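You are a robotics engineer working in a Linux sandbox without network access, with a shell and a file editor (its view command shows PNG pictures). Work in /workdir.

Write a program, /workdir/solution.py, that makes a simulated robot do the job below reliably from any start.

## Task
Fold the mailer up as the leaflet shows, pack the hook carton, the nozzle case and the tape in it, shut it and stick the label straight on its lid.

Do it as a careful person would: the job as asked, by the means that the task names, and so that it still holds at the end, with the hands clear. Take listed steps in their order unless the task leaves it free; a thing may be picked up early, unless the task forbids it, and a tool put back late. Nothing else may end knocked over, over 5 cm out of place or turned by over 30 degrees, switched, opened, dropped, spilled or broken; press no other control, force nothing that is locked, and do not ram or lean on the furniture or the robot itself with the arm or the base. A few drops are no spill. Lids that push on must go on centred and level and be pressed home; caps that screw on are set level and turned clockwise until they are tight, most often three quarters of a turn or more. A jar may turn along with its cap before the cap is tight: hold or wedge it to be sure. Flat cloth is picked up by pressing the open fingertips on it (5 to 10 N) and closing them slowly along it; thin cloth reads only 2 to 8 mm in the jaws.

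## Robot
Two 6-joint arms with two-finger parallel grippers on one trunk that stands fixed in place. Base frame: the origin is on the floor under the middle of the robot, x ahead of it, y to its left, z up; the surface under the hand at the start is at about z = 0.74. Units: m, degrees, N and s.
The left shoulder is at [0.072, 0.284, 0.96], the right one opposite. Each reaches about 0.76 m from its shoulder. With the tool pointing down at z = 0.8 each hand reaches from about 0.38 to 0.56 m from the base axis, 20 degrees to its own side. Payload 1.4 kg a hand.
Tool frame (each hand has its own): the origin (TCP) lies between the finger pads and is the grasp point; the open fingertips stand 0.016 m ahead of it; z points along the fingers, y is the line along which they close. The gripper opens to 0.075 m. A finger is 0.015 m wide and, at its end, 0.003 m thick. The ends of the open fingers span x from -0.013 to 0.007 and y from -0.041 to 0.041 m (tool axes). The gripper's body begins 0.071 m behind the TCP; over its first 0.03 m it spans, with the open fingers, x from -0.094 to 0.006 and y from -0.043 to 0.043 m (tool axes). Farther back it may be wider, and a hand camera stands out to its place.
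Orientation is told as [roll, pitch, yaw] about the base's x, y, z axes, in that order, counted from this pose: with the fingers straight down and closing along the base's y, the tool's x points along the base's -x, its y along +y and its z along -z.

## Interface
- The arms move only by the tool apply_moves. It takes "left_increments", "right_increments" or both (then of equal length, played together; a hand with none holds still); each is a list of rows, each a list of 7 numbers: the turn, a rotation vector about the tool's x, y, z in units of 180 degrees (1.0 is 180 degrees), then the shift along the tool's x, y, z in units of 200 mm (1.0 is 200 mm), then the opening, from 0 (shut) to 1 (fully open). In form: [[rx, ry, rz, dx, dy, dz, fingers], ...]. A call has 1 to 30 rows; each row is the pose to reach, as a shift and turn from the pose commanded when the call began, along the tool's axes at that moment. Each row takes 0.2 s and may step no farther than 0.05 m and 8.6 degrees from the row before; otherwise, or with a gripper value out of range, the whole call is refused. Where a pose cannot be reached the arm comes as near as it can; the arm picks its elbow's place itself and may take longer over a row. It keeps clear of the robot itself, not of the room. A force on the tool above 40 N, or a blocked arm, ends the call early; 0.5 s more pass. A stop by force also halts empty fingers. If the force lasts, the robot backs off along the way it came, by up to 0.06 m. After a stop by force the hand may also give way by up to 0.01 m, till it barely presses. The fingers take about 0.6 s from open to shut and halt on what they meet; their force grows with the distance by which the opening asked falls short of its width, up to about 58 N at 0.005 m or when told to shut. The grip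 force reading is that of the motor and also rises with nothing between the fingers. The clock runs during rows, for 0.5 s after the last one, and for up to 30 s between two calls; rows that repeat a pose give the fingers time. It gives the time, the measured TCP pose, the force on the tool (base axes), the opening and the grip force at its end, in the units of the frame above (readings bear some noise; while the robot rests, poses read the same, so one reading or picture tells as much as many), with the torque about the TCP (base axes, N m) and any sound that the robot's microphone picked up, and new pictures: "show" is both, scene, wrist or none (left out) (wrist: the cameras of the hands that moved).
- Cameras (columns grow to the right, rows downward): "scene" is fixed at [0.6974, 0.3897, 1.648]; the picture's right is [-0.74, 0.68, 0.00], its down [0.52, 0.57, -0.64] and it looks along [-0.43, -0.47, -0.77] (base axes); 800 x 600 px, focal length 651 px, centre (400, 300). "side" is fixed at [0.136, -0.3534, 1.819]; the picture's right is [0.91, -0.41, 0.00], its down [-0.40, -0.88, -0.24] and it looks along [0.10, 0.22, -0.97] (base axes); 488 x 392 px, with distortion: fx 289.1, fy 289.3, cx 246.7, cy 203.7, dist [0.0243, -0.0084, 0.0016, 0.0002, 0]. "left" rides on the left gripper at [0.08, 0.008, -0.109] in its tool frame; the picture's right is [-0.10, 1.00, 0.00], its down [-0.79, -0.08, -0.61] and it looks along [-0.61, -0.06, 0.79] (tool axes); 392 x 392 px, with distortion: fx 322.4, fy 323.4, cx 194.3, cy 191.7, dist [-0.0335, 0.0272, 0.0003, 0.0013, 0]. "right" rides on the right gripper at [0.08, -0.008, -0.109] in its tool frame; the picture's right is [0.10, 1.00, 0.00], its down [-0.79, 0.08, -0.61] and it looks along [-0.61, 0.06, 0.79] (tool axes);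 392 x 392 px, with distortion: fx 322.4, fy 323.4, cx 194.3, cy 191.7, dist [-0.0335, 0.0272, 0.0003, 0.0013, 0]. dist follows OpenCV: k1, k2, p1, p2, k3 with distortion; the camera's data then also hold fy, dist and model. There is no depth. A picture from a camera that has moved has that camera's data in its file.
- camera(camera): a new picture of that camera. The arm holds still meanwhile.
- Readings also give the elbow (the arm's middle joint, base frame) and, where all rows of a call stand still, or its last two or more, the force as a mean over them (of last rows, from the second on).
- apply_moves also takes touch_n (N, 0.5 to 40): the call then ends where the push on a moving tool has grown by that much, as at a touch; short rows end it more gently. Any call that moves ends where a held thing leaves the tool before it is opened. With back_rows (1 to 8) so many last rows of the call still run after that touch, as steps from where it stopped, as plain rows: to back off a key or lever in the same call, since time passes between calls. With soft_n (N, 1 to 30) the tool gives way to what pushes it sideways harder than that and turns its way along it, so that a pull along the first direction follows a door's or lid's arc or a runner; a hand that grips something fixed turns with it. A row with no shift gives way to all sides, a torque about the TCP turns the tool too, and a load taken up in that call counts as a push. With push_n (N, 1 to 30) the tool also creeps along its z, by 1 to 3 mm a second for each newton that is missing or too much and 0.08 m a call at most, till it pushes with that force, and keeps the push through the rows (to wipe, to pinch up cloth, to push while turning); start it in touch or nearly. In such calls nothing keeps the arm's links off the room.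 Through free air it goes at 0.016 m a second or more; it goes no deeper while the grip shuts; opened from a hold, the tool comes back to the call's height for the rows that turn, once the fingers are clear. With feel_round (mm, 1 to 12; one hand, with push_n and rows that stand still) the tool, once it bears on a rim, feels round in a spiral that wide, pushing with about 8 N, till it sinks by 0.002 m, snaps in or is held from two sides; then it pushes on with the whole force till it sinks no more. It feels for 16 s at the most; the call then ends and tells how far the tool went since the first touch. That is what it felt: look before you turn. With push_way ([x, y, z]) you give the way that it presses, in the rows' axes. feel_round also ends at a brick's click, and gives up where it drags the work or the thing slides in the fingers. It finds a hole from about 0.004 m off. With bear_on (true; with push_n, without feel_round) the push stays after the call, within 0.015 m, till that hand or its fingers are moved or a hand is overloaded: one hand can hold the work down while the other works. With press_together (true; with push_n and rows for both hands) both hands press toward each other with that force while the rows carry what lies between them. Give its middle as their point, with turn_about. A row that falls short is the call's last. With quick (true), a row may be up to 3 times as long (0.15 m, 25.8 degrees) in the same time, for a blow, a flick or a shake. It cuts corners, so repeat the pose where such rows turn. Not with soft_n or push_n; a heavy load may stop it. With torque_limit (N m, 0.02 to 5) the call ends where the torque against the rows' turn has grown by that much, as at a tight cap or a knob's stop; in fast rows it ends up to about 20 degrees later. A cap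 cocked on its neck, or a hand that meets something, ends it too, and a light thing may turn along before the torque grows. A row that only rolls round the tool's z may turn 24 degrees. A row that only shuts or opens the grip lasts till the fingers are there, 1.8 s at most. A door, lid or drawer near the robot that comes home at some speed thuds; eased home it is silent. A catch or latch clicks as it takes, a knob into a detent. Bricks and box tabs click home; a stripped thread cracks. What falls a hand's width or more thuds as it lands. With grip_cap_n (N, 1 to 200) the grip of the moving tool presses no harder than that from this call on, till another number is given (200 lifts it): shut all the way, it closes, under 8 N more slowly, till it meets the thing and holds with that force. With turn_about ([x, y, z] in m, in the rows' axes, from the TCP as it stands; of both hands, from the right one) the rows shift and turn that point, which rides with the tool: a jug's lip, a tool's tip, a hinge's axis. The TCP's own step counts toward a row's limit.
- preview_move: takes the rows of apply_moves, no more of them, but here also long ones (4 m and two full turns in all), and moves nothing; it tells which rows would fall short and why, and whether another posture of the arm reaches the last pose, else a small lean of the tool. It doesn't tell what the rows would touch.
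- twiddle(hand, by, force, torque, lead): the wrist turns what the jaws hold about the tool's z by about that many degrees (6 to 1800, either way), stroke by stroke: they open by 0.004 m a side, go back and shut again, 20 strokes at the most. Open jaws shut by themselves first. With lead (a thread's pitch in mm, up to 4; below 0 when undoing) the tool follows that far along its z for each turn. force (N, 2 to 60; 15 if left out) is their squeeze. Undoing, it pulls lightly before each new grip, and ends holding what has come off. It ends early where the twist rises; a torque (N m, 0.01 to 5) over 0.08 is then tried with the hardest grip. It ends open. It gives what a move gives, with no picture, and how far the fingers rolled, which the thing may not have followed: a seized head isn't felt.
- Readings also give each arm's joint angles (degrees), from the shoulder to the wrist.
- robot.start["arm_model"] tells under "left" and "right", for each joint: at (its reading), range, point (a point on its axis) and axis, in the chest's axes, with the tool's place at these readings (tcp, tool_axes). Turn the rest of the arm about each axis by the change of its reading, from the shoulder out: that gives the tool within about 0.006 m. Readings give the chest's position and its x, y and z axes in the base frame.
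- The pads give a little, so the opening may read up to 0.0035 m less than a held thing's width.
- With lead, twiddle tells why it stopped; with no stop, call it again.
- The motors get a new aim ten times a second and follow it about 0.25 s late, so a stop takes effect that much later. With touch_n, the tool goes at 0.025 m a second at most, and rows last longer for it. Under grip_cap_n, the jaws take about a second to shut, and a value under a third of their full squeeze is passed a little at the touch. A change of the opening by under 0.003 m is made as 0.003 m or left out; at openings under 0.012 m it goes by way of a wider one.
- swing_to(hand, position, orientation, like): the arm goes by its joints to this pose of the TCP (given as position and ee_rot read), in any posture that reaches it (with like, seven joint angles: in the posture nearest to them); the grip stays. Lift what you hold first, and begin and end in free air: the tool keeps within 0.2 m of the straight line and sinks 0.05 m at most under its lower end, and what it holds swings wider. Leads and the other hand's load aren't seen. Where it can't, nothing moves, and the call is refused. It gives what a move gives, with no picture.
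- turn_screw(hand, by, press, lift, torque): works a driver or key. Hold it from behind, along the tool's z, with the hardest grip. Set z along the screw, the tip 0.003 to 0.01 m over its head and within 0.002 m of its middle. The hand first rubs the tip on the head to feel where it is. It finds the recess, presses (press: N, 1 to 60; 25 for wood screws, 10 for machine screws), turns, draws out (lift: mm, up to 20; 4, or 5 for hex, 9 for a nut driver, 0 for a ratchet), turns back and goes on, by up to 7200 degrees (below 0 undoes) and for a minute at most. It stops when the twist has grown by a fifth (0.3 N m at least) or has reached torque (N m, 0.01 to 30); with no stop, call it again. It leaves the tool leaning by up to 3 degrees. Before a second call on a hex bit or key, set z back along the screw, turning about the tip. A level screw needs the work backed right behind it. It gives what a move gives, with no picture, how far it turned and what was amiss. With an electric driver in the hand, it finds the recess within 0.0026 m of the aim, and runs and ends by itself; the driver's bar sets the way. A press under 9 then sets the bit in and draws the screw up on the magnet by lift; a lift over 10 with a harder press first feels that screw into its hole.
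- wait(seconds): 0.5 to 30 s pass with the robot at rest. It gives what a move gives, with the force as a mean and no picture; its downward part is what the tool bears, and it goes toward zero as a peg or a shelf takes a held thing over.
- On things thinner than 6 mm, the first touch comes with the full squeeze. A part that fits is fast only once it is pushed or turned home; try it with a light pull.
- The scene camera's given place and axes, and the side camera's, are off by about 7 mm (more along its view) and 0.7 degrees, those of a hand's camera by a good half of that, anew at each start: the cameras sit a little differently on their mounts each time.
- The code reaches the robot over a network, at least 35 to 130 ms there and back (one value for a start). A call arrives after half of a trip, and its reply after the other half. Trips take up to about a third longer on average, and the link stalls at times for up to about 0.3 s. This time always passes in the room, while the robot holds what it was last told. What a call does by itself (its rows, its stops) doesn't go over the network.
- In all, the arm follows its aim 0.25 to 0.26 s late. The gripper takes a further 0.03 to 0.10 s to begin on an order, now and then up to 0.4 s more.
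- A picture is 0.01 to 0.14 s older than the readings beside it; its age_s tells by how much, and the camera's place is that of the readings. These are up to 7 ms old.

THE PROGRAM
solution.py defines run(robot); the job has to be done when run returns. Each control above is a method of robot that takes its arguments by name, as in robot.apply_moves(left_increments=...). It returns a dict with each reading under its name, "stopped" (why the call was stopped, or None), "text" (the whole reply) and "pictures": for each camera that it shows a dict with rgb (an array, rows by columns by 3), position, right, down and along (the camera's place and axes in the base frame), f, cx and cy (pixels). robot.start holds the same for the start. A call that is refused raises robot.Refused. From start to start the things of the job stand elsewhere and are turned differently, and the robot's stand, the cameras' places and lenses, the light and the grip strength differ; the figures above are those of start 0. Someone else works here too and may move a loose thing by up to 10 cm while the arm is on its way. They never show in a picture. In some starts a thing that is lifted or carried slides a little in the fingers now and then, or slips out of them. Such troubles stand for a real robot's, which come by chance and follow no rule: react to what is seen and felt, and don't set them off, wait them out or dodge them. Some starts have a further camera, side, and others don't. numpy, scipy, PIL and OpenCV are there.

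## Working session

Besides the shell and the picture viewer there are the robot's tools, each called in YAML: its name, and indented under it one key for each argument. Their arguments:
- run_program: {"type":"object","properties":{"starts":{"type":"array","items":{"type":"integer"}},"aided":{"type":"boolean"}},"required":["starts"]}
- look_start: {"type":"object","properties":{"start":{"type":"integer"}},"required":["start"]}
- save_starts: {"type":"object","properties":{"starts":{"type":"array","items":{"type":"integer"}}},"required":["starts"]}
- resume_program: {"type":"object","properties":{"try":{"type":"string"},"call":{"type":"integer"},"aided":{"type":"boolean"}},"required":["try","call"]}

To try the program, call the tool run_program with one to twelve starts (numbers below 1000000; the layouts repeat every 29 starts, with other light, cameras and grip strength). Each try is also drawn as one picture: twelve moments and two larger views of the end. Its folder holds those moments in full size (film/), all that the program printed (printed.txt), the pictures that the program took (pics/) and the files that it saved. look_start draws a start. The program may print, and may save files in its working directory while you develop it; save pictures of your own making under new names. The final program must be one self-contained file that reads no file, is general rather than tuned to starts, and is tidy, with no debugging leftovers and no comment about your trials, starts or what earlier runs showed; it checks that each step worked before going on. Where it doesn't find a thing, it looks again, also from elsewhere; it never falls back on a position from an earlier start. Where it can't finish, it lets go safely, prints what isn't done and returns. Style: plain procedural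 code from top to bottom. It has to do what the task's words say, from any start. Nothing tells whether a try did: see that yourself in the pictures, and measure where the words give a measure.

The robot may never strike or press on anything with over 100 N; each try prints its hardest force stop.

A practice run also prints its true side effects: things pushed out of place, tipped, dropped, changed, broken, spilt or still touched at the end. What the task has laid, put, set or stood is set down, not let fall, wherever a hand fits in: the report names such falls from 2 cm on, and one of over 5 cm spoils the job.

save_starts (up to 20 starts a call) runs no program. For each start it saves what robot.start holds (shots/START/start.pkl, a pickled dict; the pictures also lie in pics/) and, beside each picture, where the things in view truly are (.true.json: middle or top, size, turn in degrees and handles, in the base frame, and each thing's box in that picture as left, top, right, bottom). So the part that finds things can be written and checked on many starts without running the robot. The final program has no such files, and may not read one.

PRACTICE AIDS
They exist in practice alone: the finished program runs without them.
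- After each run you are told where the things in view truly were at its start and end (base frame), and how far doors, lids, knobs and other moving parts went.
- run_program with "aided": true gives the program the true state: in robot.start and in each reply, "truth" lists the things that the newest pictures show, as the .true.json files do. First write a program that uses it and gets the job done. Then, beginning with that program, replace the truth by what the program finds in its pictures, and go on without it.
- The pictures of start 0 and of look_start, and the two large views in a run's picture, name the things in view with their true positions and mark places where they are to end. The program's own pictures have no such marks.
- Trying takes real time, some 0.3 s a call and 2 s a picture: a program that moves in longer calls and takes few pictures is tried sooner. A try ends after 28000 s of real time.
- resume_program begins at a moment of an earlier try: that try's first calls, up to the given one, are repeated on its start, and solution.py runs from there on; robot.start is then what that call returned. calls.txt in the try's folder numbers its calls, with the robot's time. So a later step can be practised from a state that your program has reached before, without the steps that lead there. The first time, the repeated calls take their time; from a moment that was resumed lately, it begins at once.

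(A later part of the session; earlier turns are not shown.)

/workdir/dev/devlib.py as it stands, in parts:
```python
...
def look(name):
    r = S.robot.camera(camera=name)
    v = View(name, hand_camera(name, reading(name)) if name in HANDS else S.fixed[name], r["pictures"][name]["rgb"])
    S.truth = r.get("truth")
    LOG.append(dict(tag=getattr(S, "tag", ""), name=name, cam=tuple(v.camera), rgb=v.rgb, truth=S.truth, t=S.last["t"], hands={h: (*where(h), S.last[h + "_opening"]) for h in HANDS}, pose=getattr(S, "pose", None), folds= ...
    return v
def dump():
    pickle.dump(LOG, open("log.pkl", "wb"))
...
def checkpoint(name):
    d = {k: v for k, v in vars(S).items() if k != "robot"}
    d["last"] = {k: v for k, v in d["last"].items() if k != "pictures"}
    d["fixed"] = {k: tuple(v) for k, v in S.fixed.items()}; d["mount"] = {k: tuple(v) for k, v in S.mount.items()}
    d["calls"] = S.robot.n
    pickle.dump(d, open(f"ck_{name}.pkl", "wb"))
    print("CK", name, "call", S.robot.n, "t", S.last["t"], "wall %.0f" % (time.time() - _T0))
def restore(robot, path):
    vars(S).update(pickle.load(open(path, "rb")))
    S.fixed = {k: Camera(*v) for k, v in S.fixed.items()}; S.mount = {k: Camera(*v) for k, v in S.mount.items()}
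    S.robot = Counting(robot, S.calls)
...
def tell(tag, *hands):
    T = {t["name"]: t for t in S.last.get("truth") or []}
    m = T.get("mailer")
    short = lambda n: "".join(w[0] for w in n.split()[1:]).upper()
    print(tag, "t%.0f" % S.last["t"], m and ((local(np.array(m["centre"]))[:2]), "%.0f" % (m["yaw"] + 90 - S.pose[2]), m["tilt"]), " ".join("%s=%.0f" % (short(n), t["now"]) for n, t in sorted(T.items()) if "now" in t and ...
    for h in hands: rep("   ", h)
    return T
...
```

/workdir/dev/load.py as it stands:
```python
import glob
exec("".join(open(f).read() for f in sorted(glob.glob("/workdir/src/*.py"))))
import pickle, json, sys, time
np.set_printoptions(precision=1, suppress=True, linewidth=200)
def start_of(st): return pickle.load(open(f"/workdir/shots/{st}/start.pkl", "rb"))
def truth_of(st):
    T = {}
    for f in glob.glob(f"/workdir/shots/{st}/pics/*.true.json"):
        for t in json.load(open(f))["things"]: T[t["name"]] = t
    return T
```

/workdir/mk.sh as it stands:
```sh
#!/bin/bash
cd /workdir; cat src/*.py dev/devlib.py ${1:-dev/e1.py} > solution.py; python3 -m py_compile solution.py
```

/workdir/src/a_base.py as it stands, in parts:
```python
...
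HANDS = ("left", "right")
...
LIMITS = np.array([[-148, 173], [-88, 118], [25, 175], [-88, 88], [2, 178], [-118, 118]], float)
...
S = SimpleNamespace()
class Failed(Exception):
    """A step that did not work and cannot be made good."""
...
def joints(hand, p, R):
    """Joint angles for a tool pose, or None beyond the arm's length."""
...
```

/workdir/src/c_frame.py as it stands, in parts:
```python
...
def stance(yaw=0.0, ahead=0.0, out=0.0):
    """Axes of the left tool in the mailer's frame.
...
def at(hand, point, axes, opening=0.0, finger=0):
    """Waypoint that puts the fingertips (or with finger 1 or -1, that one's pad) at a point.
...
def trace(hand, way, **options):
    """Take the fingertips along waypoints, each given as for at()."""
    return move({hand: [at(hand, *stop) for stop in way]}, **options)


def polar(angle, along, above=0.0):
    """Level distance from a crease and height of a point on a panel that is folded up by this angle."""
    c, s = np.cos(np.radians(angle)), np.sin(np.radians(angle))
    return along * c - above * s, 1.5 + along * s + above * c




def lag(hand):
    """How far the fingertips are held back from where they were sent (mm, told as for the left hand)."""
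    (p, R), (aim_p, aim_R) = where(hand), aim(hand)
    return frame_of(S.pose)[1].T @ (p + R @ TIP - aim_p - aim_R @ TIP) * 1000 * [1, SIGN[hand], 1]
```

View /workdir/v/a.png

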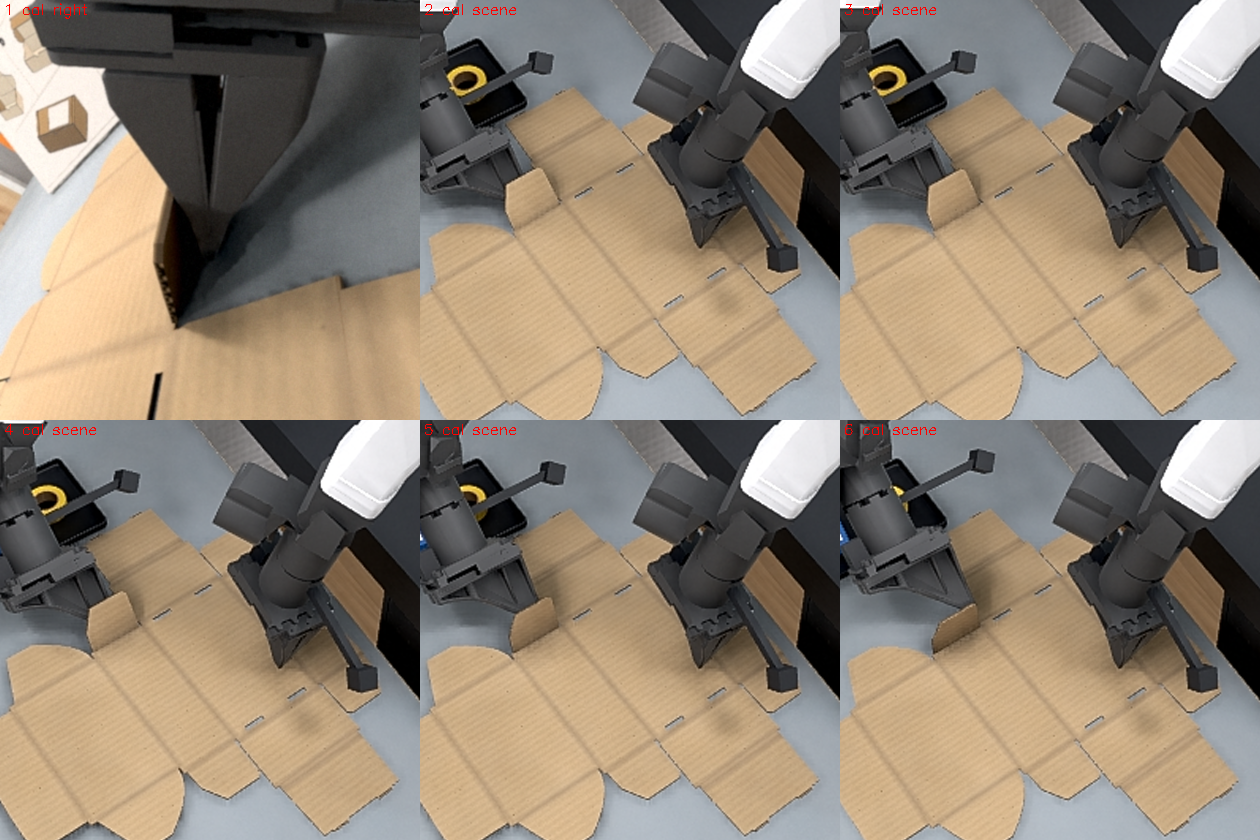

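```bash
cd /workdir && cat >> src/c_frame.py <<'E'


def hold(hand, u, v, axes, opening=0.0):
    """Pin the card to the table with the fingertips."""
    trace(hand, [((u, v, 60), axes, opening), ((u, v, 14), axes, opening)])
    trace(hand, [((u, v, -2), axes, opening)], step=0.006)


def lift_edge(hand, edge, outward, length, axes, top):
    """Pry a flat panel off the table: one pad pushes on its cut edge and takes it up by friction.

    While the edge is on the pad it holds the fingers back, which tells that it came along.
    """
    def pad(out, z):
        return np.r_[np.array(edge) + np.array(outward) * out, z], axes, 55, np.sign(axes[:2, 1] @ outward)

    trace(hand, [pad(6, 50)])
    for push in (14, 12, 17, 14, 19, 12):
        arc = [polar(angle, length) for angle in range(10, top + 1, 10)]
        trace(hand, [pad(6, 10)])
        trace(hand, [pad(5, -3)], step=0.005)
        trace(hand, [pad(-push, -2)], step=0.005)
        trace(hand, [pad(out - length - push, z - 2) for out, z in arc], step=0.005)
        held = lag(hand)[:2] @ outward > 6
        trace(hand, [pad(10, arc[-1][1])])
        if held:
            return
    raise Failed("a panel does not come off the table")
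E
cat > dev/e1.py <<'E'
def run(robot):
    restore(robot, "/workdir/runs/007_start28/ck_cal.pkl")
    look("scene")
    hold("left", 75, 55, stance(-90, 5, 20), 0)
    lift_edge("right", (82, 139.5), (0, 1), 49.5, stance(0, 0, 8), 40); tell("lifted")
    trace("left", [((75, 55, 25), stance(-90, 5, 20))])
    hold("left", -35, 45, stance(-90, 12, 15))
    R = stance(0, 0, 47)
    trace("right", [((97, 170, 35), R, 34), ((97, 160, 16), R, 34)])
    trace("right", [((97, 105, 16), R, 34)], step=0.012); tell("in", "right")
    trace("right", [((97, 105, 16), R, 0)], rest=3); tell("shut", "right"); look("right"); look("scene")
    checkpoint("a")
    def arc(a, op=0):
        d, z = polar(a, 43, 14.5)
        return (54 + d, 105, z), stance(0, a, 47), op
    for a in (15, 30, 45, 55):
        trace("right", [arc(a - 7), arc(a)], step=0.012); look("scene"); tell("a%d" % a, "right")
    trace("right", [arc(a) for a in (45, 35, 25)]); tell("back", "right")
    trace("right", [arc(25, 34)], rest=2); tell("open", "right")
    p, R, _ = arc(25)
    trace("right", [(p - 60 * R[:, 2], R, 34)]); look("scene"); tell("off")
    checkpoint("b")
    dump()
E
./mk.sh
```

```text
(no output)
```

resume_program:
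  try: "007_start28"
  call: 32
  aided: true

```text
start 28: the program ran to its end; ended at 73 s after 29 calls; force stops 0; side effects: order box is still touched; picture: runs/029_start28/film.png
truly, at the start (base frame, m): mailer middle [0.33, 0.002, 0.741], turned -86.0 degrees; hook carton middle [0.574, -0.285, 0.752], turned -83.0 degrees; mailer inside top [0.334, 0.002, 0.743], turned -86.0 degrees; nozzle case middle [0.494, -0.289, 0.752], turned -93.0 degrees; tape middle [0.414, -0.293, 0.752], turned 93.0 degrees; label middle [0.349, 0.374, 0.815], turned -88.0 degrees; mailer left outer wall middle [0.321, 0.127, 0.741], turned to -0.0 degrees (shut 90.0, open 0.0); mailer left wall top middle [0.319, 0.163, 0.741], turned to 0.0 degrees (shut 90.0, open 0.0); mailer left back ear middle [0.407, 0.121, 0.741], turned to 0.0 degrees (shut 90.0, open 0.0); mailer left front ear middle [0.237, 0.109, 0.741], turned to -0.0 degrees (shut 90.0, open 0.0); mailer left inner wall middle [0.316, 0.198, 0.741], turned to 0.0 degrees (shut 90.0, open 0.0); mailer back wall middle [0.416, 0.007, 0.741], turned to -0.0 degrees (shut 90.0, open 0.0); mailer front wall middle [0.244, -0.004, 0.741], turned to 0.0 degrees (shut 90.0, open 0.0); mailer left lid wing middle [0.494, 0.119, 0.741], turned to 0.0 degrees (shut 90.0, open 0.0); mailer lid middle [0.501, 0.013, 0.741], turned to -0.0 degrees (shut 90.0, open 0.0); mailer right outer wall middle [0.338, -0.124, 0.741], turned to -0.0 degrees (shut 90.0, open 0.0)
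truly, at the end (base frame, m): mailer middle [0.33, 0.001, 0.741], turned -86.0 degrees; hook carton middle [0.574, -0.285, 0.752], turned -83.0 degrees; mailer inside top [0.334, 0.002, 0.743], turned -86.0 degrees; nozzle case middle [0.494, -0.289, 0.752], turned -93.0 degrees; tape middle [0.414, -0.293, 0.752], turned 93.0 degrees; label middle [0.349, 0.374, 0.815], turned -88.0 degrees; mailer front wall middle [0.244, -0.004, 0.742], turned to 0.0 degrees (shut 90.0, open 0.0); mailer right back ear middle [0.418, -0.105, 0.761], turned to 22.4 degrees (shut 90.0, open 0.0); mailer left front ear middle [0.238, 0.109, 0.742], turned to 0.0 degrees (shut 90.0, open 0.0); mailer left outer wall middle [0.322, 0.127, 0.742], turned to 0.0 degrees (shut 90.0, open 0.0); mailer right wall top middle [0.341, -0.16, 0.742], turned to -0.0 degrees (shut 90.0, open 0.0); mailer right inner wall middle [0.343, -0.195, 0.742], turned to -0.0 degrees (shut 90.0, open 0.0); mailer right outer wall middle [0.339, -0.124, 0.742], turned to 0.0 degrees (shut 90.0, open 0.0); mailer left wall top middle [0.319, 0.163, 0.742], turned to -0.0 degrees (shut 90.0, open 0.0); mailer right lid wing middle [0.501, -0.093, 0.782], turned to 0.0 degrees (shut 90.0, open 0.0); mailer back wall middle [0.415, 0.007, 0.753], turned to 20.1 degrees (shut 90.0, open 0.0)
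truly, parts that move: mailer left outer wall turns from 90 (shut) to 0 (open) degrees: -0 at the start, -0 to -0 on the way, 0 at the end; mailer left wall top turns from 90 (shut) to 0 (open) degrees: 0 at the start, 0 to 0 on the way, -0 at the end; mailer left back ear turns from 90 (shut) to 0 (open) degrees: 0 at the start, 0 to 0 on the way, 0 at the end; mailer left front ear turns from 90 (shut) to 0 (open) degrees: -0 at the start, -0 to -0 on the way, 0 at the end; mailer left inner wall turns from 90 (shut) to 0 (open) degrees: 0 at the start, 0 to 0 on the way, -0 at the end; mailer back wall turns from 90 (shut) to 0 (open) degrees: -0 at the start, -0 to 53.3 on the way, 20.1 at the end; mailer front wall turns from 90 (shut) to 0 (open) degrees: 0 at the start, 0 to 0 on the way, 0 at the end; mailer left lid wing turns from 90 (shut) to 0 (open) degrees: 0 at the start, 0 to 0 on the way, 0 at the end
lifted t54 (array([ 7.6, -1.5]), '-0', 0) RBE=12
in t62 (array([ 7.6, -1.5]), '-0', 0) RBE=20
    r tip [  96.2 -106.9   14.7] lag [-0.8 -1.8 -1.3] rot [-0.5 -0.2  0. ] F [ 4.  -1.6 -2.8] op 34.2 
shut t63 (array([ 7.6, -1.5]), '-0', 0) RBE=42
    r tip [  95.8 -104.9   16.5] lag [-1.2  0.1  0.5] rot [ 0.4 -0.2  0. ] F [-1.6 -0.8  1. ] op 2.1 
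CK a call 49 t 63.2 wall 36
a15 t65 (array([ 7.6, -1.5]), '-0', 0) BW=14 RBE=43
    r tip [  90.1 -104.8   26.4] lag [-1.7  0.2 -0.2] rot [0.1 0.7 0. ] F [ 5.1 -0.3 -1. ] op 2.1 
a30 t66 (array([ 7.6, -1.5]), '-0', 0) BW=29 RBE=43
    r tip [  81.8 -105.3   34.8] lag [-2.2 -0.3 -0.8] rot [ 0.1  0.8 -0.1] F [ 3.7 -0.2 -1.9] op 2.1 
a45 t67 (array([ 7.6, -1.5]), '-0', 0) BW=44 RBE=43
    r tip [  71.9 -105.1   40. ] lag [-2.3 -0.1 -2.1] rot [ 0.1  1.6 -0.1] F [ 2.8 -1.2 -0.2] op 2.1 
a55 t68 (array([ 7.6, -2.5]), '-0', 0) BW=53 RBE=43
    r tip [  64.4 -106.7   42.4] lag [-2.4 -1.7 -2.6] rot [-0.1  1.8 -0.5] F [ 2.6  1.  -0.5] op 2.1 
back t70 (array([ 7.6, -2.5]), '-0', 0) BW=24 RBE=44
    r tip [  84.9 -107.    32.2] lag [-1.9 -2.  -0.6] rot [-0.3  0.6 -0.5] F [-4.   0.7  1.1] op 2.1 
open t72 (array([ 7.6, -2.5]), '-0', 0) BW=22 RBE=27
    r tip [  85.9 -106.1   33. ] lag [-1.  -1.1  0.1] rot [-0.5  0.4 -0.3] F [-1.2 -1.3  1.6] op 33.9 
off t73 (array([ 7.6, -2.5]), '-0', 0) BW=20 RBE=22
CK b call 61 t 72.7 wall 57
```

```bash
cd /workdir && cat > dev/e1.py <<'E'
def run(robot):
    restore(robot, "/workdir/runs/029_start28/ck_b.pkl")
    look("scene")
    trace("left", [((-35, 45, 30), stance(-90, 12, 15)), ((-10, 120, 50), stance(-45, 5, 8), 30)])
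    hold("left", 0, 190, stance(0, 0, 0), 60); trace("left", [((0, 190, -5), stance(), 60)]); tell("hold", "left")
    def arc(a, r, v, out):
        d, z = polar(a, r, -4.5)
        return (54 + d, v, z), stance(0, 0, out)
    trace("right", [((102, 170, 35), stance(0, 0, 55)), ((102, 155, 11), stance(0, 0, 55))])
    trace("right", [arc(17, 50, 110, 55), arc(22, 50, 80, 57)], step=0.012); tell("under", "right"); look("right"); look("scene")
    for way in ([(30, 50, 80, 60), (40, 50, 80, 65)], [(50, 50, 78, 65), (60, 50, 78, 65)], [(70, 50, 78, 65), (80, 50, 78, 65), (90, 50, 78, 65)], [(100, 52, 75, 65), (110, 52, 75, 62), (120, 52, 75, 60)], [(130, 52, 75, 58), (140, 52, 75, 56)], [(150, 52, 75, 54), (160, 52, 75, 52)], [(165, 52, 75, 50)]):
        trace("right", [arc(*x) for x in way], step=0.012); look("scene"); tell("a%d" % way[-1][0], "right")
    trace("right", [arc(a, 52, 75, 60) for a in range(160, 79, -10)] + [((90, 170, 60), stance(0, 0, 60))], step=0.015); look("scene"); tell("off")
    checkpoint("c")
    dump()
E
./mk.sh
```

```text
(no output)
```

resume_program:
  try: "029_start28"
  call: 61
  aided: true

```text
start 28: the program ran to its end; ended at 96 s after 25 calls; force stops 0; side effects: order box left side is still touched; order box left roll is still touched; order box left inner is still touched; picture: runs/030_start28/film.png
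truly, at the start (base frame, m): mailer middle [0.33, 0.002, 0.741], turned -86.0 degrees; hook carton middle [0.574, -0.285, 0.752], turned -83.0 degrees; mailer inside top [0.334, 0.002, 0.743], turned -86.0 degrees; nozzle case middle [0.494, -0.289, 0.752], turned -93.0 degrees; tape middle [0.414, -0.293, 0.752], turned 93.0 degrees; label middle [0.349, 0.374, 0.815], turned -88.0 degrees; mailer left outer wall middle [0.321, 0.127, 0.741], turned to -0.0 degrees (shut 90.0, open 0.0); mailer left wall top middle [0.319, 0.163, 0.741], turned to 0.0 degrees (shut 90.0, open 0.0); mailer left back ear middle [0.407, 0.121, 0.741], turned to 0.0 degrees (shut 90.0, open 0.0); mailer left front ear middle [0.237, 0.109, 0.741], turned to -0.0 degrees (shut 90.0, open 0.0); mailer left inner wall middle [0.316, 0.198, 0.741], turned to 0.0 degrees (shut 90.0, open 0.0); mailer back wall middle [0.416, 0.007, 0.741], turned to -0.0 degrees (shut 90.0, open 0.0); mailer front wall middle [0.244, -0.004, 0.741], turned to 0.0 degrees (shut 90.0, open 0.0); mailer left lid wing middle [0.494, 0.119, 0.741], turned to 0.0 degrees (shut 90.0, open 0.0); mailer lid middle [0.501, 0.013, 0.741], turned to -0.0 degrees (shut 90.0, open 0.0); mailer right outer wall middle [0.338, -0.124, 0.741], turned to -0.0 degrees (shut 90.0, open 0.0)
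truly, at the end (base frame, m): mailer middle [0.31, 0.003, 0.742], turned -90.0 degrees; hook carton middle [0.574, -0.285, 0.752], turned -83.0 degrees; mailer inside top [0.314, 0.003, 0.743], turned -90.0 degrees; nozzle case middle [0.494, -0.289, 0.752], turned -93.0 degrees; tape middle [0.414, -0.293, 0.752], turned 93.0 degrees; label middle [0.349, 0.374, 0.815], turned -88.0 degrees; mailer left inner wall middle [0.311, 0.2, 0.741], turned to -0.0 degrees (shut 90.0, open 0.0); mailer left wall top middle [0.311, 0.165, 0.741], turned to 0.1 degrees (shut 90.0, open 0.0); mailer left outer wall middle [0.311, 0.129, 0.742], turned to -0.0 degrees (shut 90.0, open 0.0); mailer right lid wing middle [0.477, -0.104, 0.772], turned to -1.5 degrees (shut 90.0, open 0.0); mailer right back ear middle [0.39, -0.109, 0.76], turned to 25.6 degrees (shut 90.0, open 0.0); mailer left back ear middle [0.395, 0.116, 0.751], turned to 1.4 degrees (shut 90.0, open 0.0); mailer left front ear middle [0.226, 0.117, 0.742], turned to 1.3 degrees (shut 90.0, open 0.0); mailer right inner wall middle [0.309, -0.194, 0.743], turned to 0.9 degrees (shut 90.0, open 0.0); mailer right wall top middle [0.309, -0.159, 0.742], turned to 0.9 degrees (shut 90.0, open 0.0); order tray middle [0.494, -0.289, 0.746], turned -87.0 degrees
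truly, parts that move: mailer left outer wall turns from 90 (shut) to 0 (open) degrees: -0 at the start, -0.1 to 6.8 on the way, -0 at the end; mailer left wall top turns from 90 (shut) to 0 (open) degrees: 0 at the start, -0.1 to 6.9 on the way, 0.1 at the end; mailer left back ear turns from 90 (shut) to 0 (open) degrees: 0 at the start, 0 to 4.2 on the way, 1.4 at the end; mailer left front ear turns from 90 (shut) to 0 (open) degrees: -0 at the start, -0 to 2.2 on the way, 1.3 at the end; mailer left inner wall turns from 90 (shut) to 0 (open) degrees: 0 at the start, -0.1 to 0.6 on the way, -0 at the end; mailer back wall turns from 90 (shut) to 0 (open) degrees: -0 at the start, -0 to 53.3 on the way, 19.5 at the end; mailer front wall turns from 90 (shut) to 0 (open) degrees: 0 at the start, 0 to 0 on the way, 0 at the end; mailer left lid wing turns from 90 (shut) to 0 (open) degrees: 0 at the start, 0 to 0 on the way, 0 at the end
hold t80 (array([ 7.6, -2.5]), '-0', 0) RBE=22
    l tip [ -0.  190.7   1.5] lag [-0.   0.7  6.5] rot [-0.   0.3 -0.2] F [ 0.4 -0.2 19.9] op 59.7 
under t83 (array([ 9.6, -1.7]), '-0', 1) BW=18 RBE=47 RLW=-3
    r tip [103.3 -84.4  12.5] lag [ 1.2 -4.4 -3.6] rot [-1.1 -0.2 -0.2] F [-0.6 -4.2 -0.6] op 0.0 
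a40 t84 (array([ 9.6, -1.7]), '-0', 5) BW=20 LFE=2 LOW=3 LWT=2 RBE=36 RLW=-2
    r tip [ 98.1 -81.9  27.7] lag [ 2.9 -1.9 -2.5] rot [-0.7 -0.8 -0.1] F [ 5.1 -0.8 -3. ] op 0.0 
a60 t86 (array([ 8.7, -0.6]), '-0', 9) BW=20 LFE=2 LOW=4 LWT=5 RBE=32 RLW=-2
    r tip [ 84.9 -80.   39.5] lag [ 2.  -2.  -3.1] rot [-0.6 -0.8 -0.1] F [ 3.7 -1.4 -2.5] op 0.0 
a90 t87 (array([6.9, 1.5]), '-0', 13) BW=20 LOW=6 LWT=7 RBE=28 RLW=-2
    r tip [ 60.8 -80.   49.1] lag [ 2.3 -2.  -2.4] rot [-0.7 -1.  -0.1] F [ 4.4 -1.7 -2.8] op 0.0 
a120 t88 (array([-6. ,  3.5]), '-4', 13) BW=20 LBE=2 LOW=7 LWT=7 RBE=34 RLW=-2
    r tip [ 40.4 -78.5  45.4] lag [ 8.5 -3.5 -3.4] rot [-1.1 -2.6 -0.3] F [ 5.7 -5.1 -2.2] op 0.0 
a140 t89 (array([-15. ,   4.2]), '-6', 11) BW=19 LBE=2 LOW=6 LWT=5 RBE=41 RLW=-2
    r tip [ 28.1 -79.6  34.1] lag [11.  -4.6 -4.3] rot [-1.3 -3.2 -0.8] F [ 4.  -5.2 -0.7] op 0.0 
a160 t90 (array([-19. ,   4.5]), '-7', 8) BW=19 LBE=4 LOW=7 LWT=1 RBE=50 RLW=1 ROW=1
    r tip [ 21.6 -80.3  18.1] lag [14.9 -5.3 -5.4] rot [-2.1 -3.9 -0.8] F [ 3.4 -5.8  2. ] op 0.0 
a165 t91 (array([-20. ,   4.6]), '-7', 7) BW=20 LBE=4 LOW=6 RBE=53 RLW=3
    r tip [ 19.1 -80.7  13.8] lag [14.2 -5.7 -5.5] rot [-2.2 -3.4 -1.1] F [ 3.8 -6.5  0.9] op 0.0 
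off t95 (array([-12.2,   1. ]), '-4', 0) LBE=1 LFE=1 RBE=26 RLW=-2
CK c call 86 t 95.4 wall 93
```

```bash
cd /workdir && cat > dev/e1.py <<'E'
def run(robot):
    restore(robot, "/workdir/runs/029_start28/ck_b.pkl")
    look("scene")
    def arc(a, v=76):
        d, z = polar(a, 52, -4.5)
        return (54 + d, v, z), stance(0, 0, np.interp(a, (20, 40, 100, 165), (56, 65, 65, 50)))
    trace("right", [((102, 170, 35), stance(0, 0, 55)), ((102, 155, 11), stance(0, 0, 55))])
    trace("right", [arc(17, 110), arc(22, 80)], step=0.012); tell("under", "right")
    for way in ((30, 40), (50, 60, 70), (80, 90), (100, 108)):
        trace("right", [arc(x) for x in way], step=0.012); look("scene"); tell("a%d" % way[-1], "right")
    trace("right", [arc(a) for a in (95, 80, 65, 55)]); tell("back")
    trace("left", [((-35, 45, 30), stance(-90, 12, 15)), ((-10, 170, 50), stance(-45, 5, 8), 30)])
    hold("left", 0, 190, stance(0, 0, 0), 60); trace("left", [((0, 190, -5), stance(), 60)]); tell("hold", "left")
    checkpoint("c")
    for way in ((65, 75), (85, 95), (105, 115), (125, 135), (145, 155), (165,)):
        trace("right", [arc(x) for x in way], step=0.012); look("scene"); tell("a%d" % way[-1], "right")
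    trace("right", [arc(a) for a in range(160, 79, -10)] + [arc(78, 170)], step=0.015); look("scene"); tell("off")
    checkpoint("d")
    dump()
E
./mk.sh
```

```text
(no output)
```

resume_program:
  try: "029_start28"
  call: 61
  aided: true

```text
start 28: the program ran to its end; ended at 100 s after 30 calls; force stops 0; side effects: order box left inner is still touched; picture: runs/031_start28/film.png
truly, at the start (base frame, m): mailer middle [0.33, 0.002, 0.741], turned -86.0 degrees; hook carton middle [0.574, -0.285, 0.752], turned -83.0 degrees; mailer inside top [0.334, 0.002, 0.743], turned -86.0 degrees; nozzle case middle [0.494, -0.289, 0.752], turned -93.0 degrees; tape middle [0.414, -0.293, 0.752], turned 93.0 degrees; label middle [0.349, 0.374, 0.815], turned -88.0 degrees; mailer left outer wall middle [0.321, 0.127, 0.741], turned to -0.0 degrees (shut 90.0, open 0.0); mailer left wall top middle [0.319, 0.163, 0.741], turned to 0.0 degrees (shut 90.0, open 0.0); mailer left back ear middle [0.407, 0.121, 0.741], turned to 0.0 degrees (shut 90.0, open 0.0); mailer left front ear middle [0.237, 0.109, 0.741], turned to -0.0 degrees (shut 90.0, open 0.0); mailer left inner wall middle [0.316, 0.198, 0.741], turned to 0.0 degrees (shut 90.0, open 0.0); mailer back wall middle [0.416, 0.007, 0.741], turned to -0.0 degrees (shut 90.0, open 0.0); mailer front wall middle [0.244, -0.004, 0.741], turned to 0.0 degrees (shut 90.0, open 0.0); mailer left lid wing middle [0.494, 0.119, 0.741], turned to 0.0 degrees (shut 90.0, open 0.0); mailer lid middle [0.501, 0.013, 0.741], turned to -0.0 degrees (shut 90.0, open 0.0); mailer right outer wall middle [0.338, -0.124, 0.741], turned to -0.0 degrees (shut 90.0, open 0.0)
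truly, at the end (base frame, m): mailer middle [0.334, 0.011, 0.742], turned -81.0 degrees; hook carton middle [0.574, -0.285, 0.752], turned -83.0 degrees; mailer inside top [0.338, 0.012, 0.743], turned -81.0 degrees; nozzle case middle [0.494, -0.289, 0.752], turned -93.0 degrees; tape middle [0.414, -0.293, 0.752], turned 93.0 degrees; label middle [0.349, 0.374, 0.815], turned -88.0 degrees; mailer left wall top middle [0.308, 0.171, 0.741], turned to -0.1 degrees (shut 90.0, open 0.0); mailer left inner wall middle [0.302, 0.206, 0.741], turned to 0.2 degrees (shut 90.0, open 0.0); mailer left outer wall middle [0.314, 0.135, 0.742], turned to -0.1 degrees (shut 90.0, open 0.0); mailer right inner wall middle [0.365, -0.184, 0.743], turned to 0.2 degrees (shut 90.0, open 0.0); mailer right wall top middle [0.359, -0.149, 0.742], turned to 0.3 degrees (shut 90.0, open 0.0); mailer left back ear middle [0.396, 0.136, 0.755], turned to 1.4 degrees (shut 90.0, open 0.0); mailer right back ear middle [0.428, -0.086, 0.764], turned to 26.7 degrees (shut 90.0, open 0.0); mailer right outer wall middle [0.354, -0.113, 0.742], turned to 0.5 degrees (shut 90.0, open 0.0); mailer left front ear middle [0.231, 0.11, 0.743], turned to 1.2 degrees (shut 90.0, open 0.0); mailer right lid wing middle [0.511, -0.068, 0.787], turned to -8.2 degrees (shut 90.0, open 0.0)
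truly, parts that move: mailer left outer wall turns from 90 (shut) to 0 (open) degrees: -0 at the start, -0.1 to 5.8 on the way, -0.1 at the end; mailer left wall top turns from 90 (shut) to 0 (open) degrees: 0 at the start, -0.1 to 3.1 on the way, -0.1 at the end; mailer left back ear turns from 90 (shut) to 0 (open) degrees: 0 at the start, -1.3 to 1.4 on the way, 1.4 at the end; mailer left front ear turns from 90 (shut) to 0 (open) degrees: -0 at the start, -0 to 3.9 on the way, 1.2 at the end; mailer left inner wall turns from 90 (shut) to 0 (open) degrees: 0 at the start, -0.2 to 0.2 on the way, 0.2 at the end; mailer back wall turns from 90 (shut) to 0 (open) degrees: -0 at the start, -0 to 84.7 on the way, 36.7 at the end; mailer front wall turns from 90 (shut) to 0 (open) degrees: 0 at the start, 0 to 1.2 on the way, 1.2 at the end; mailer left lid wing turns from 90 (shut) to 0 (open) degrees: 0 at the start, 0 to 0 on the way, 0 at the end
under t76 (array([ 9.7, -0.7]), '1', 0) BW=20 RBE=47 RLW=-2
    r tip [106.2 -84.   14.2] lag [ 2.3 -4.  -2.6] rot [-1.  -0.7 -0.1] F [ 5.5 -5.1 -1. ] op 0.0 
a40 t78 (array([10.7, -0.8]), '2', 0) BW=31 L=-1 RBE=40 RLW=-8
    r tip [103.7 -81.9  21.2] lag [  7.   -5.9 -10.3] rot [-3.2 -2.7 -0.5] F [ 5.9 -1.  -5.6] op 0.0 
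a70 t79 (array([10.7, -0.8]), '2', 1) BW=48 FW=1 L=-3 RBE=36 RLW=-20
    r tip [ 92.6 -82.8  34.6] lag [ 16.6  -6.8 -14.2] rot [-3.8 -5.9 -0.7] F [ 7.6 -2.9 -6.5] op 0.0 
a90 t80 (array([ 8.6, -1.6]), '-0', 0) BW=59 FW=1 L=-3 RBE=36 RLW=-27
    r tip [ 80.7 -85.5  38.2] lag [ 22.2  -9.5 -15.3] rot [-4.5 -7.7 -1.1] F [ 9.4 -4.9 -0.2] op 0.0 
a108 t81 (array([ 8.6, -2.6]), '-0', 0) BW=84 FW=1 RBE=29 RLW=-10
    r tip [ 62.8 -85.7  41.7] lag [ 20.6  -9.7 -10.7] rot [-3.6 -6.1 -1.6] F [ 7.5 -9.7 -1.4] op 0.0 
back t83 (array([11.8,  0.2]), '2', 0) BW=57 FW=1 RBE=28 RLW=-10
hold t89 (array([-0.4, 11.1]), '-0', 2) BW=42 LFE=2 LOW=2 RBE=24 RLW=-8
    l tip [ -0.5 190.2   1.4] lag [-0.5  0.2  6.4] rot [ 0.1  0.5 -0. ] F [-0.2  0.3 20.1] op 60.0 
CK c call 77 t 89.2 wall 30
a75 t90 (array([-1.4, 11.2]), '-0', 4) BW=50 LFE=4 LOW=4 RBE=26 RLW=-8
    r tip [ 76.  -77.8  47.6] lag [ 4.2 -1.8 -3. ] rot [-0.6 -1.6 -0.2] F [ 3.3 -0.8 -3.8] op 0.0 
a95 t91 (array([-5.4, 11.5]), '-1', 6) BW=53 LBE=-1 LFE=4 LOW=5 LWT=2 RBE=34 RLW=-8
    r tip [ 61.8 -78.1  50.1] lag [ 7.8 -2.1 -3.6] rot [-0.8 -2.6 -0.3] F [ 5.7 -2.1 -2.8] op 0.0 
a115 t92 (array([-8.3, 12.7]), '-2', 7) BW=53 LBE=-1 LOW=5 LWT=2 RBE=44 RLW=-8
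    r tip [ 45.8 -79.9  46.1] lag [ 9.7 -3.9 -4.5] rot [-1.3 -2.8 -0.5] F [ 5.7 -4.1 -3.4] op 0.0 
a135 t94 (array([-11.2,  14. ]), '-2', 9) BW=37 LBE=1 LOW=6 LWT=3 RBE=41 RLW=-8
    r tip [ 26.7 -79.3  36.9] lag [ 6.3 -3.3 -4.6] rot [-1.3 -2.  -0.3] F [ 6.2 -4.  -0.5] op 0.0 
a155 t95 (array([-13.3,  13.1]), '-3', 6) BW=37 LBE=1 LFE=4 LOW=5 LWT=1 RBE=52 ROW=-1
    r tip [ 13.7 -78.4  24.8] lag [ 4.9 -2.4 -2.8] rot [-0.9 -1.3 -0.5] F [ 3.2 -1.8 -0.1] op 0.0 
a165 t96 (array([-13.3,  13.1]), '-3', 4) BW=37 LBE=1 LFE=4 LOW=4 RBE=55 ROW=-1
    r tip [ 11.6 -78.7  17.2] lag [ 6.7 -2.7 -2.1] rot [-0.8 -1.8 -0.1] F [ 2.6 -2.2  0.1] op 0.0 
off t100 (array([12.3,  7.1]), '5', 0) LBE=1 LFE=1 RBE=27 RLW=-8
CK d call 91 t 99.6 wall 54
```

```bash
cd /workdir && cat > dev/reach.py <<'E'
exec(open("/workdir/dev/load.py").read())
S.errors = {h: np.zeros(17) for h in HANDS}
POSES = []
for st in range(29):
    m = truth_of(st)["mailer"]; POSES.append(np.array([*m["centre"][:2], m["yaw"] + 90]))
def rooms(hand, way, poses=None):
    out = []
    for pose in POSES if poses is None else poses:
        S.pose = pose
        worst = (99, 0, 0)
        for i, w in enumerate(way):
            p, R, _ = at(hand, *w); q = joints(hand, p, R)
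            r = np.array([-9.0]) if q is None else np.minimum(q - LIMITS[:, 0], LIMITS[:, 1] - q)
            worst = min(worst, (r.min(), 0 if q is None else r.argmin() + 1, i))
        out.append(worst)
    return out
def table(name, hand, way, poses=None):
    r = rooms(hand, way, poses)
    print("%-22s" % name, "min %3.0f" % min(r)[0], " ".join("%d:%.0f(j%d@%d)" % (st, *x) for st, x in enumerate(r) if x[0] < 4))
E
cat > dev/r1.py <<'E'
exec(open("/workdir/dev/reach.py").read())
for ahead in (0, -8): table("lift ear %d" % ahead, "right", [((82, 145, 0), stance(0, ahead, 8), 55, 1)])
def arc(a, op=0):
    d, z = polar(a, 43, 14.5)
    return (54 + d, 105, z), stance(0, a, 47), op
table("pinch", "right", [((97, 160, 16), stance(0, 0, 47))] + [arc(a) for a in (0, 20, 40, 55)])
for yaw in (90, 75, 60):
  for ahead in (0, 15):
    def arc(a, v=78):
        d, z = polar(a, np.interp(a, (20, 90, 160), (54, 52, 40)), -5)
        return (54 + d, v, z), stance(yaw, ahead, np.interp(a, (20, 60, 120, 160), (38, 55, 55, 45)))
    table("swing %d %d" % (yaw, ahead), "right", [arc(20, 150)] + [arc(a) for a in range(20, 161, 20)])
for yaw in (90, 70, -70, -90):
    for ahead in (0, 10): table("hold %d %d" % (yaw, ahead), "left", [((-45, 0, 0), stance(yaw, ahead, 0))])
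E
python3 dev/r1.py
```

```text
lift ear 0             min  -9 7:-9(j0@0) 9:-9(j0@0) 16:-9(j0@0) 22:-9(j0@0)
lift ear -8            min  -9 7:-9(j0@0) 9:-9(j0@0) 14:-9(j0@0) 16:-9(j0@0) 22:-9(j0@0)
pinch                  min -71 4:2(j3@4) 7:-9(j0@0) 9:-9(j0@0) 12:-71(j4@4) 22:-9(j0@0) 24:1(j4@4)
swing 90 0             min -15 7:-9(j0@0) 9:2(j3@0) 11:-4(j6@8) 12:1(j3@8) 17:-15(j6@6) 18:-3(j6@6) 23:-6(j6@6) 24:-5(j6@8) 26:-13(j6@6)
swing 90 15            min -11 7:-9(j0@0) 11:-3(j6@8) 12:-8(j4@8) 17:-11(j6@6) 18:-1(j6@8) 23:-4(j6@8) 24:-4(j6@8) 26:-9(j6@8)
swing 75 0             min  -9 7:-9(j0@0) 9:-9(j0@0) 12:4(j3@8) 17:0(j6@6) 26:3(j6@6)
swing 75 15            min  -9 7:-9(j0@0) 12:-4(j3@8)
swing 60 0             min  -9 7:-9(j0@0) 9:-9(j0@0) 22:-2(j3@1)
swing 60 15            min  -9 7:-9(j0@0) 12:-3(j3@8)
hold 90 0              min -57 0:-57(j6@0) 1:-9(j6@0) 2:-29(j6@0) 3:-11(j6@0) 4:-29(j6@0) 5:-30(j6@0) 6:-45(j6@0) 7:-54(j6@0) 8:-7(j6@0) 9:-18(j6@0) 10:-9(j0@0) 11:-18(j6@0) 12:-10(j6@0) 13:-12(j6@0) 14:-7(j6@0) 15:-15(j6@0) 16:-1(j6@0) 18:-6(j6@0) 19:-32(j6@0) 20:-42(j6@0) 21:-39(j6@0) 22:-7(j6@0) 23:-16(j6@0) 24:0(j6@0) 25:-19(j6@0) 27:-23(j6@0) 28:-25(j6@0)
hold 90 10             min -61 0:-61(j6@0) 1:-11(j6@0) 2:-33(j6@0) 3:-14(j6@0) 4:-33(j6@0) 5:-35(j6@0) 6:-50(j6@0) 7:-58(j6@0) 8:-9(j6@0) 9:-20(j6@0) 10:-15(j6@0) 11:-23(j6@0) 12:-13(j6@0) 13:-14(j6@0) 14:-9(j6@0) 15:-18(j6@0) 16:-3(j6@0) 17:2(j6@0) 18:-9(j6@0) 19:-37(j6@0) 20:-46(j6@0) 21:-43(j6@0) 22:-9(j6@0) 23:-21(j6@0) 24:-2(j6@0) 25:-23(j6@0) 27:-27(j6@0) 28:-29(j6@0)
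hold 70 0              min -35 0:-35(j6@0) 2:-8(j6@0) 4:-8(j6@0) 5:-8(j6@0) 6:-22(j6@0) 7:-32(j6@0) 9:3(j6@0) 10:-9(j0@0) 11:3(j6@0) 19:-10(j6@0) 20:-20(j6@0) 21:-17(j6@0) 25:2(j6@0) 27:-2(j6@0) 28:-3(j6@0)
hold 70 10             min -39 0:-39(j6@0) 2:-11(j6@0) 4:-11(j6@0) 5:-13(j6@0) 6:-27(j6@0) 7:-36(j6@0) 9:1(j6@0) 11:-1(j6@0) 15:3(j6@0) 19:-15(j6@0) 20:-24(j6@0) 21:-21(j6@0) 23:1(j6@0) 25:-1(j6@0) 27:-5(j6@0) 28:-7(j6@0)
hold -70 0             min  -9 1:-9(j0@0) 7:-9(j0@0) 8:-3(j3@0) 9:-9(j0@0) 10:-9(j0@0) 13:-5(j3@0)
hold -70 10            min  -9 1:-9(j0@0) 7:-9(j0@0) 10:-9(j0@0)
hold -90 0             min  -9 1:-9(j0@0) 7:-9(j0@0) 9:-1(j3@0) 10:-9(j0@0)
hold -90 10            min  -9 1:-9(j0@0) 7:-9(j0@0) 10:-9(j0@0)
```

```bash
cd /workdir && cat > dev/e1.py <<'E'
def run(robot):
    restore(robot, "/workdir/runs/029_start28/ck_b.pkl")
    look("scene")
    trace("left", [((-35, 45, 20), stance(-90, 12, 15))])
    hold("left", -44, 0, stance(-90, 8, 0)); trace("left", [((-44, 0, -4), stance(-90, 8, 0))]); tell("hold", "left")
    def arc(a, v=78):
        d, z = polar(a, np.interp(a, (20, 90, 160), (54, 52, 42)), np.interp(a, (20, 60), (-9, -6)))
        return (54 + d, v, z), stance(75, 0, np.interp(a, (20, 60, 120, 160), (38, 55, 55, 45)))
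    trace("right", [((105, 170, 60), stance(75, 0, 38)), arc(19, 155)])
    trace("right", [arc(19, 110), arc(22, 82)], step=0.012); tell("under", "right"); look("scene")
    for way in ((30, 40), (50, 60, 70), (80, 90), (100, 110), (120, 130), (140, 150), (160, 166)):
        trace("right", [arc(x) for x in way], step=0.012); look("scene"); tell("a%d" % way[-1], "right")
    look("side")
    trace("right", [arc(a) for a in range(160, 79, -10)] + [arc(75), arc(75, 170)], step=0.015); look("scene"); tell("off")
    checkpoint("d")
    dump()
E
./mk.sh
```

```text
(no output)
```

resume_program:
  try: "029_start28"
  call: 61
  aided: true

```text
start 28: the program ran to its end; ended at 92 s after 25 calls; force stops 0; side effects: order tray was pushed out of place; order box is still touched; picture: runs/032_start28/film.png
truly, at the start (base frame, m): mailer middle [0.33, 0.002, 0.741], turned -86.0 degrees; hook carton middle [0.574, -0.285, 0.752], turned -83.0 degrees; mailer inside top [0.334, 0.002, 0.743], turned -86.0 degrees; nozzle case middle [0.494, -0.289, 0.752], turned -93.0 degrees; tape middle [0.414, -0.293, 0.752], turned 93.0 degrees; label middle [0.349, 0.374, 0.815], turned -88.0 degrees; mailer left outer wall middle [0.321, 0.127, 0.741], turned to -0.0 degrees (shut 90.0, open 0.0); mailer left wall top middle [0.319, 0.163, 0.741], turned to 0.0 degrees (shut 90.0, open 0.0); mailer left back ear middle [0.407, 0.121, 0.741], turned to 0.0 degrees (shut 90.0, open 0.0); mailer left front ear middle [0.237, 0.109, 0.741], turned to -0.0 degrees (shut 90.0, open 0.0); mailer left inner wall middle [0.316, 0.198, 0.741], turned to 0.0 degrees (shut 90.0, open 0.0); mailer back wall middle [0.416, 0.007, 0.741], turned to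 -0.0 degrees (shut 90.0, open 0.0); mailer front wall middle [0.244, -0.004, 0.741], turned to 0.0 degrees (shut 90.0, open 0.0); mailer left lid wing middle [0.494, 0.119, 0.741], turned to 0.0 degrees (shut 90.0, open 0.0); mailer lid middle [0.501, 0.013, 0.741], turned to -0.0 degrees (shut 90.0, open 0.0); mailer right outer wall middle [0.338, -0.124, 0.741], turned to -0.0 degrees (shut 90.0, open 0.0)
truly, at the end (base frame, m): mailer middle [0.327, 0.011, 0.741], turned -86.0 degrees; hook carton middle [0.572, -0.168, 0.752], turned -51.0 degrees; mailer inside top [0.331, 0.011, 0.743], turned -86.0 degrees; nozzle case middle [0.502, -0.219, 0.752], turned -73.0 degrees; tape middle [0.441, -0.258, 0.752], turned 125.0 degrees; label middle [0.349, 0.374, 0.815], turned -88.0 degrees; mailer front wall middle [0.241, 0.005, 0.742], turned to 0.1 degrees (shut 90.0, open 0.0); mailer right back ear middle [0.415, -0.096, 0.76], turned to 22.6 degrees (shut 90.0, open 0.0); mailer right outer wall middle [0.336, -0.115, 0.742], turned to 0.0 degrees (shut 90.0, open 0.0); mailer right wall top middle [0.339, -0.151, 0.742], turned to -0.0 degrees (shut 90.0, open 0.0); mailer right inner wall middle [0.341, -0.186, 0.742], turned to 0.0 degrees (shut 90.0, open 0.0); mailer right front ear middle [0.25, -0.109, 0.742], turned to 0.0 degrees (shut 90.0, open 0.0); mailer back wall middle [0.412, 0.016, 0.752], turned to 19.4 degrees (shut 90.0, open 0.0); mailer left front ear middle [0.235, 0.118, 0.742], turned to 0.0 degrees (shut 90.0, open 0.0); mailer right lid wing middle [0.499, -0.084, 0.78], turned to 0.0 degrees (shut 90.0, open 0.0); mailer left outer wall middle [0.319, 0.136, 0.742], turned to 0.0 degrees (shut 90.0, open 0.0)
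truly, parts that move: mailer left outer wall turns from 90 (shut) to 0 (open) degrees: -0 at the start, -0 to -0 on the way, 0 at the end; mailer left wall top turns from 90 (shut) to 0 (open) degrees: 0 at the start, 0 to 0 on the way, -0 at the end; mailer left back ear turns from 90 (shut) to 0 (open) degrees: 0 at the start, 0 to 0 on the way, 0 at the end; mailer left front ear turns from 90 (shut) to 0 (open) degrees: -0 at the start, -0 to -0 on the way, 0 at the end; mailer left inner wall turns from 90 (shut) to 0 (open) degrees: 0 at the start, 0 to 0 on the way, 0 at the end; mailer back wall turns from 90 (shut) to 0 (open) degrees: -0 at the start, -0 to 24.5 on the way, 19.4 at the end; mailer front wall turns from 90 (shut) to 0 (open) degrees: 0 at the start, 0 to 0.1 on the way, 0.1 at the end; mailer left lid wing turns from 90 (shut) to 0 (open) degrees: 0 at the start, 0 to 0 on the way, 0 at the end
hold t77 (array([ 7.6, -2.5]), '-0', 0) BW=19 RBE=22
    l tip [-44.5   0.5   4.2] lag [-0.5  0.5  8.2] rot [ 0.5  0.  -0.3] F [-1.9 -3.1 17.1] op 0.0 
under t83 (array([7. , 3.5]), '1', 0) BW=18 RBE=37
    r tip [112.  -91.6  10.3] lag [ 4.7 -9.6 -3.2] rot [-2.3 -0.2 -1. ] F [ 2.6 -8.1  5.8] op 0.0 
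a40 t84 (array([7.1, 4.5]), '1', 0) BW=24 RBE=37
    r tip [109.9 -89.6  21.6] lag [ 10.2 -11.6  -8.5] rot [-4.1 -2.4 -0.8] F [-0.5 -7.5  6.9] op 0.0 
a70 t85 (array([5.3, 7.7]), '-0', 0) BW=19 RBE=23
    r tip [ 87.3 -79.7  47.6] lag [ 9.7 -1.7 -1.3] rot [-0.6 -3.6  0.2] F [ 3.8 -2.9  1.6] op 0.0 
a90 t86 (array([5.3, 7.7]), '-0', 0) BW=19 RBE=23
    r tip [ 60.7 -79.   50.9] lag [ 0.7 -1.  -2.6] rot [-0.5 -0.1  0.2] F [ 3.2 -0.7 -1.2] op 0.0 
a110 t88 (array([5.3, 7.7]), '-0', 0) BW=19 RBE=23
    r tip [ 42.6 -79.4  47.2] lag [-0.2 -1.4 -2.5] rot [-0.5  0.1  0.1] F [ 3.4 -1.3 -2.3] op 0.0 
SHORT None ['right hand out of reach, approached as far as the arm can: row 2 (row 2: the arm would meet the other arm; short by 0.007 m and 2.0 degrees)']
a130 t89 (array([5.3, 7.7]), '-0', 0) BW=19 RBE=23
    r tip [ 35.  -78.4  44.3] lag [-0.  0.  0.] rot [0. 0. 0.] F [ 1.8 -0.  -1.7] op 0.0  right hand out of reach, approached as far as the arm can: row 2 (row 2: the arm would meet the other arm; short by 0.007 m and 2.0 degrees)
SHORT None ['right hand out of reach, approached as far as the arm can: row 1 (row 1: the arm would meet the other arm; short by 0.007 m and 2.0 degrees)']
a150 t90 (array([5.3, 7.7]), '-0', 0) BW=19 RBE=23
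    r tip [ 35.  -78.4  44.3] lag [-0.  0.  0.] rot [0. 0. 0.] F [ 1.1 -0.3 -1.5] op 0.0  right hand out of reach, approached as far as the arm can: row 1 (row 1: the arm would meet the other arm; short by 0.007 m and 2.0 degrees)
SHORT None ['right hand out of reach, approached as far as the arm can: row 1 (row 1: the arm would meet the other arm; short by 0.009 m and 3.0 degrees)']
a166 t90 (array([5.3, 7.7]), '-0', 0) BW=19 RBE=23
    r tip [ 35.  -78.4  44.4] lag [ 0.  0. -0.] rot [0. 0. 0.] F [ 0.9  0.1 -1.5] op 0.0  right hand out of reach, approached as far as the arm can: row 1 (row 1: the arm would meet the other arm; short by 0.009 m and 3.0 degrees)
SHORT None ['right hand out of reach, approached as far as the arm can: row 1 (row 1: the arm would meet the other arm; short by 0.014 m and 5.0 degrees)']
off t92 (array([5.3, 7.7]), '-0', 0) BW=19 RBE=23
CK d call 86 t 91.5 wall 37
```

```bash
cd /workdir && python3 - <<'E'
import pickle,cv2,numpy as np
L=pickle.load(open('runs/032_start28/log.pkl','rb'))
ims=[cv2.resize(L[i]['rgb'][60:460,80:560,::-1],None,fx=1.35,fy=1.35,interpolation=cv2.INTER_CUBIC) for i in (1,2,3,6)]
cv2.imwrite('v/a.png',np.vstack([np.hstack(ims[:2]),np.hstack(ims[2:])]))
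E
```

```text
(no output)
```

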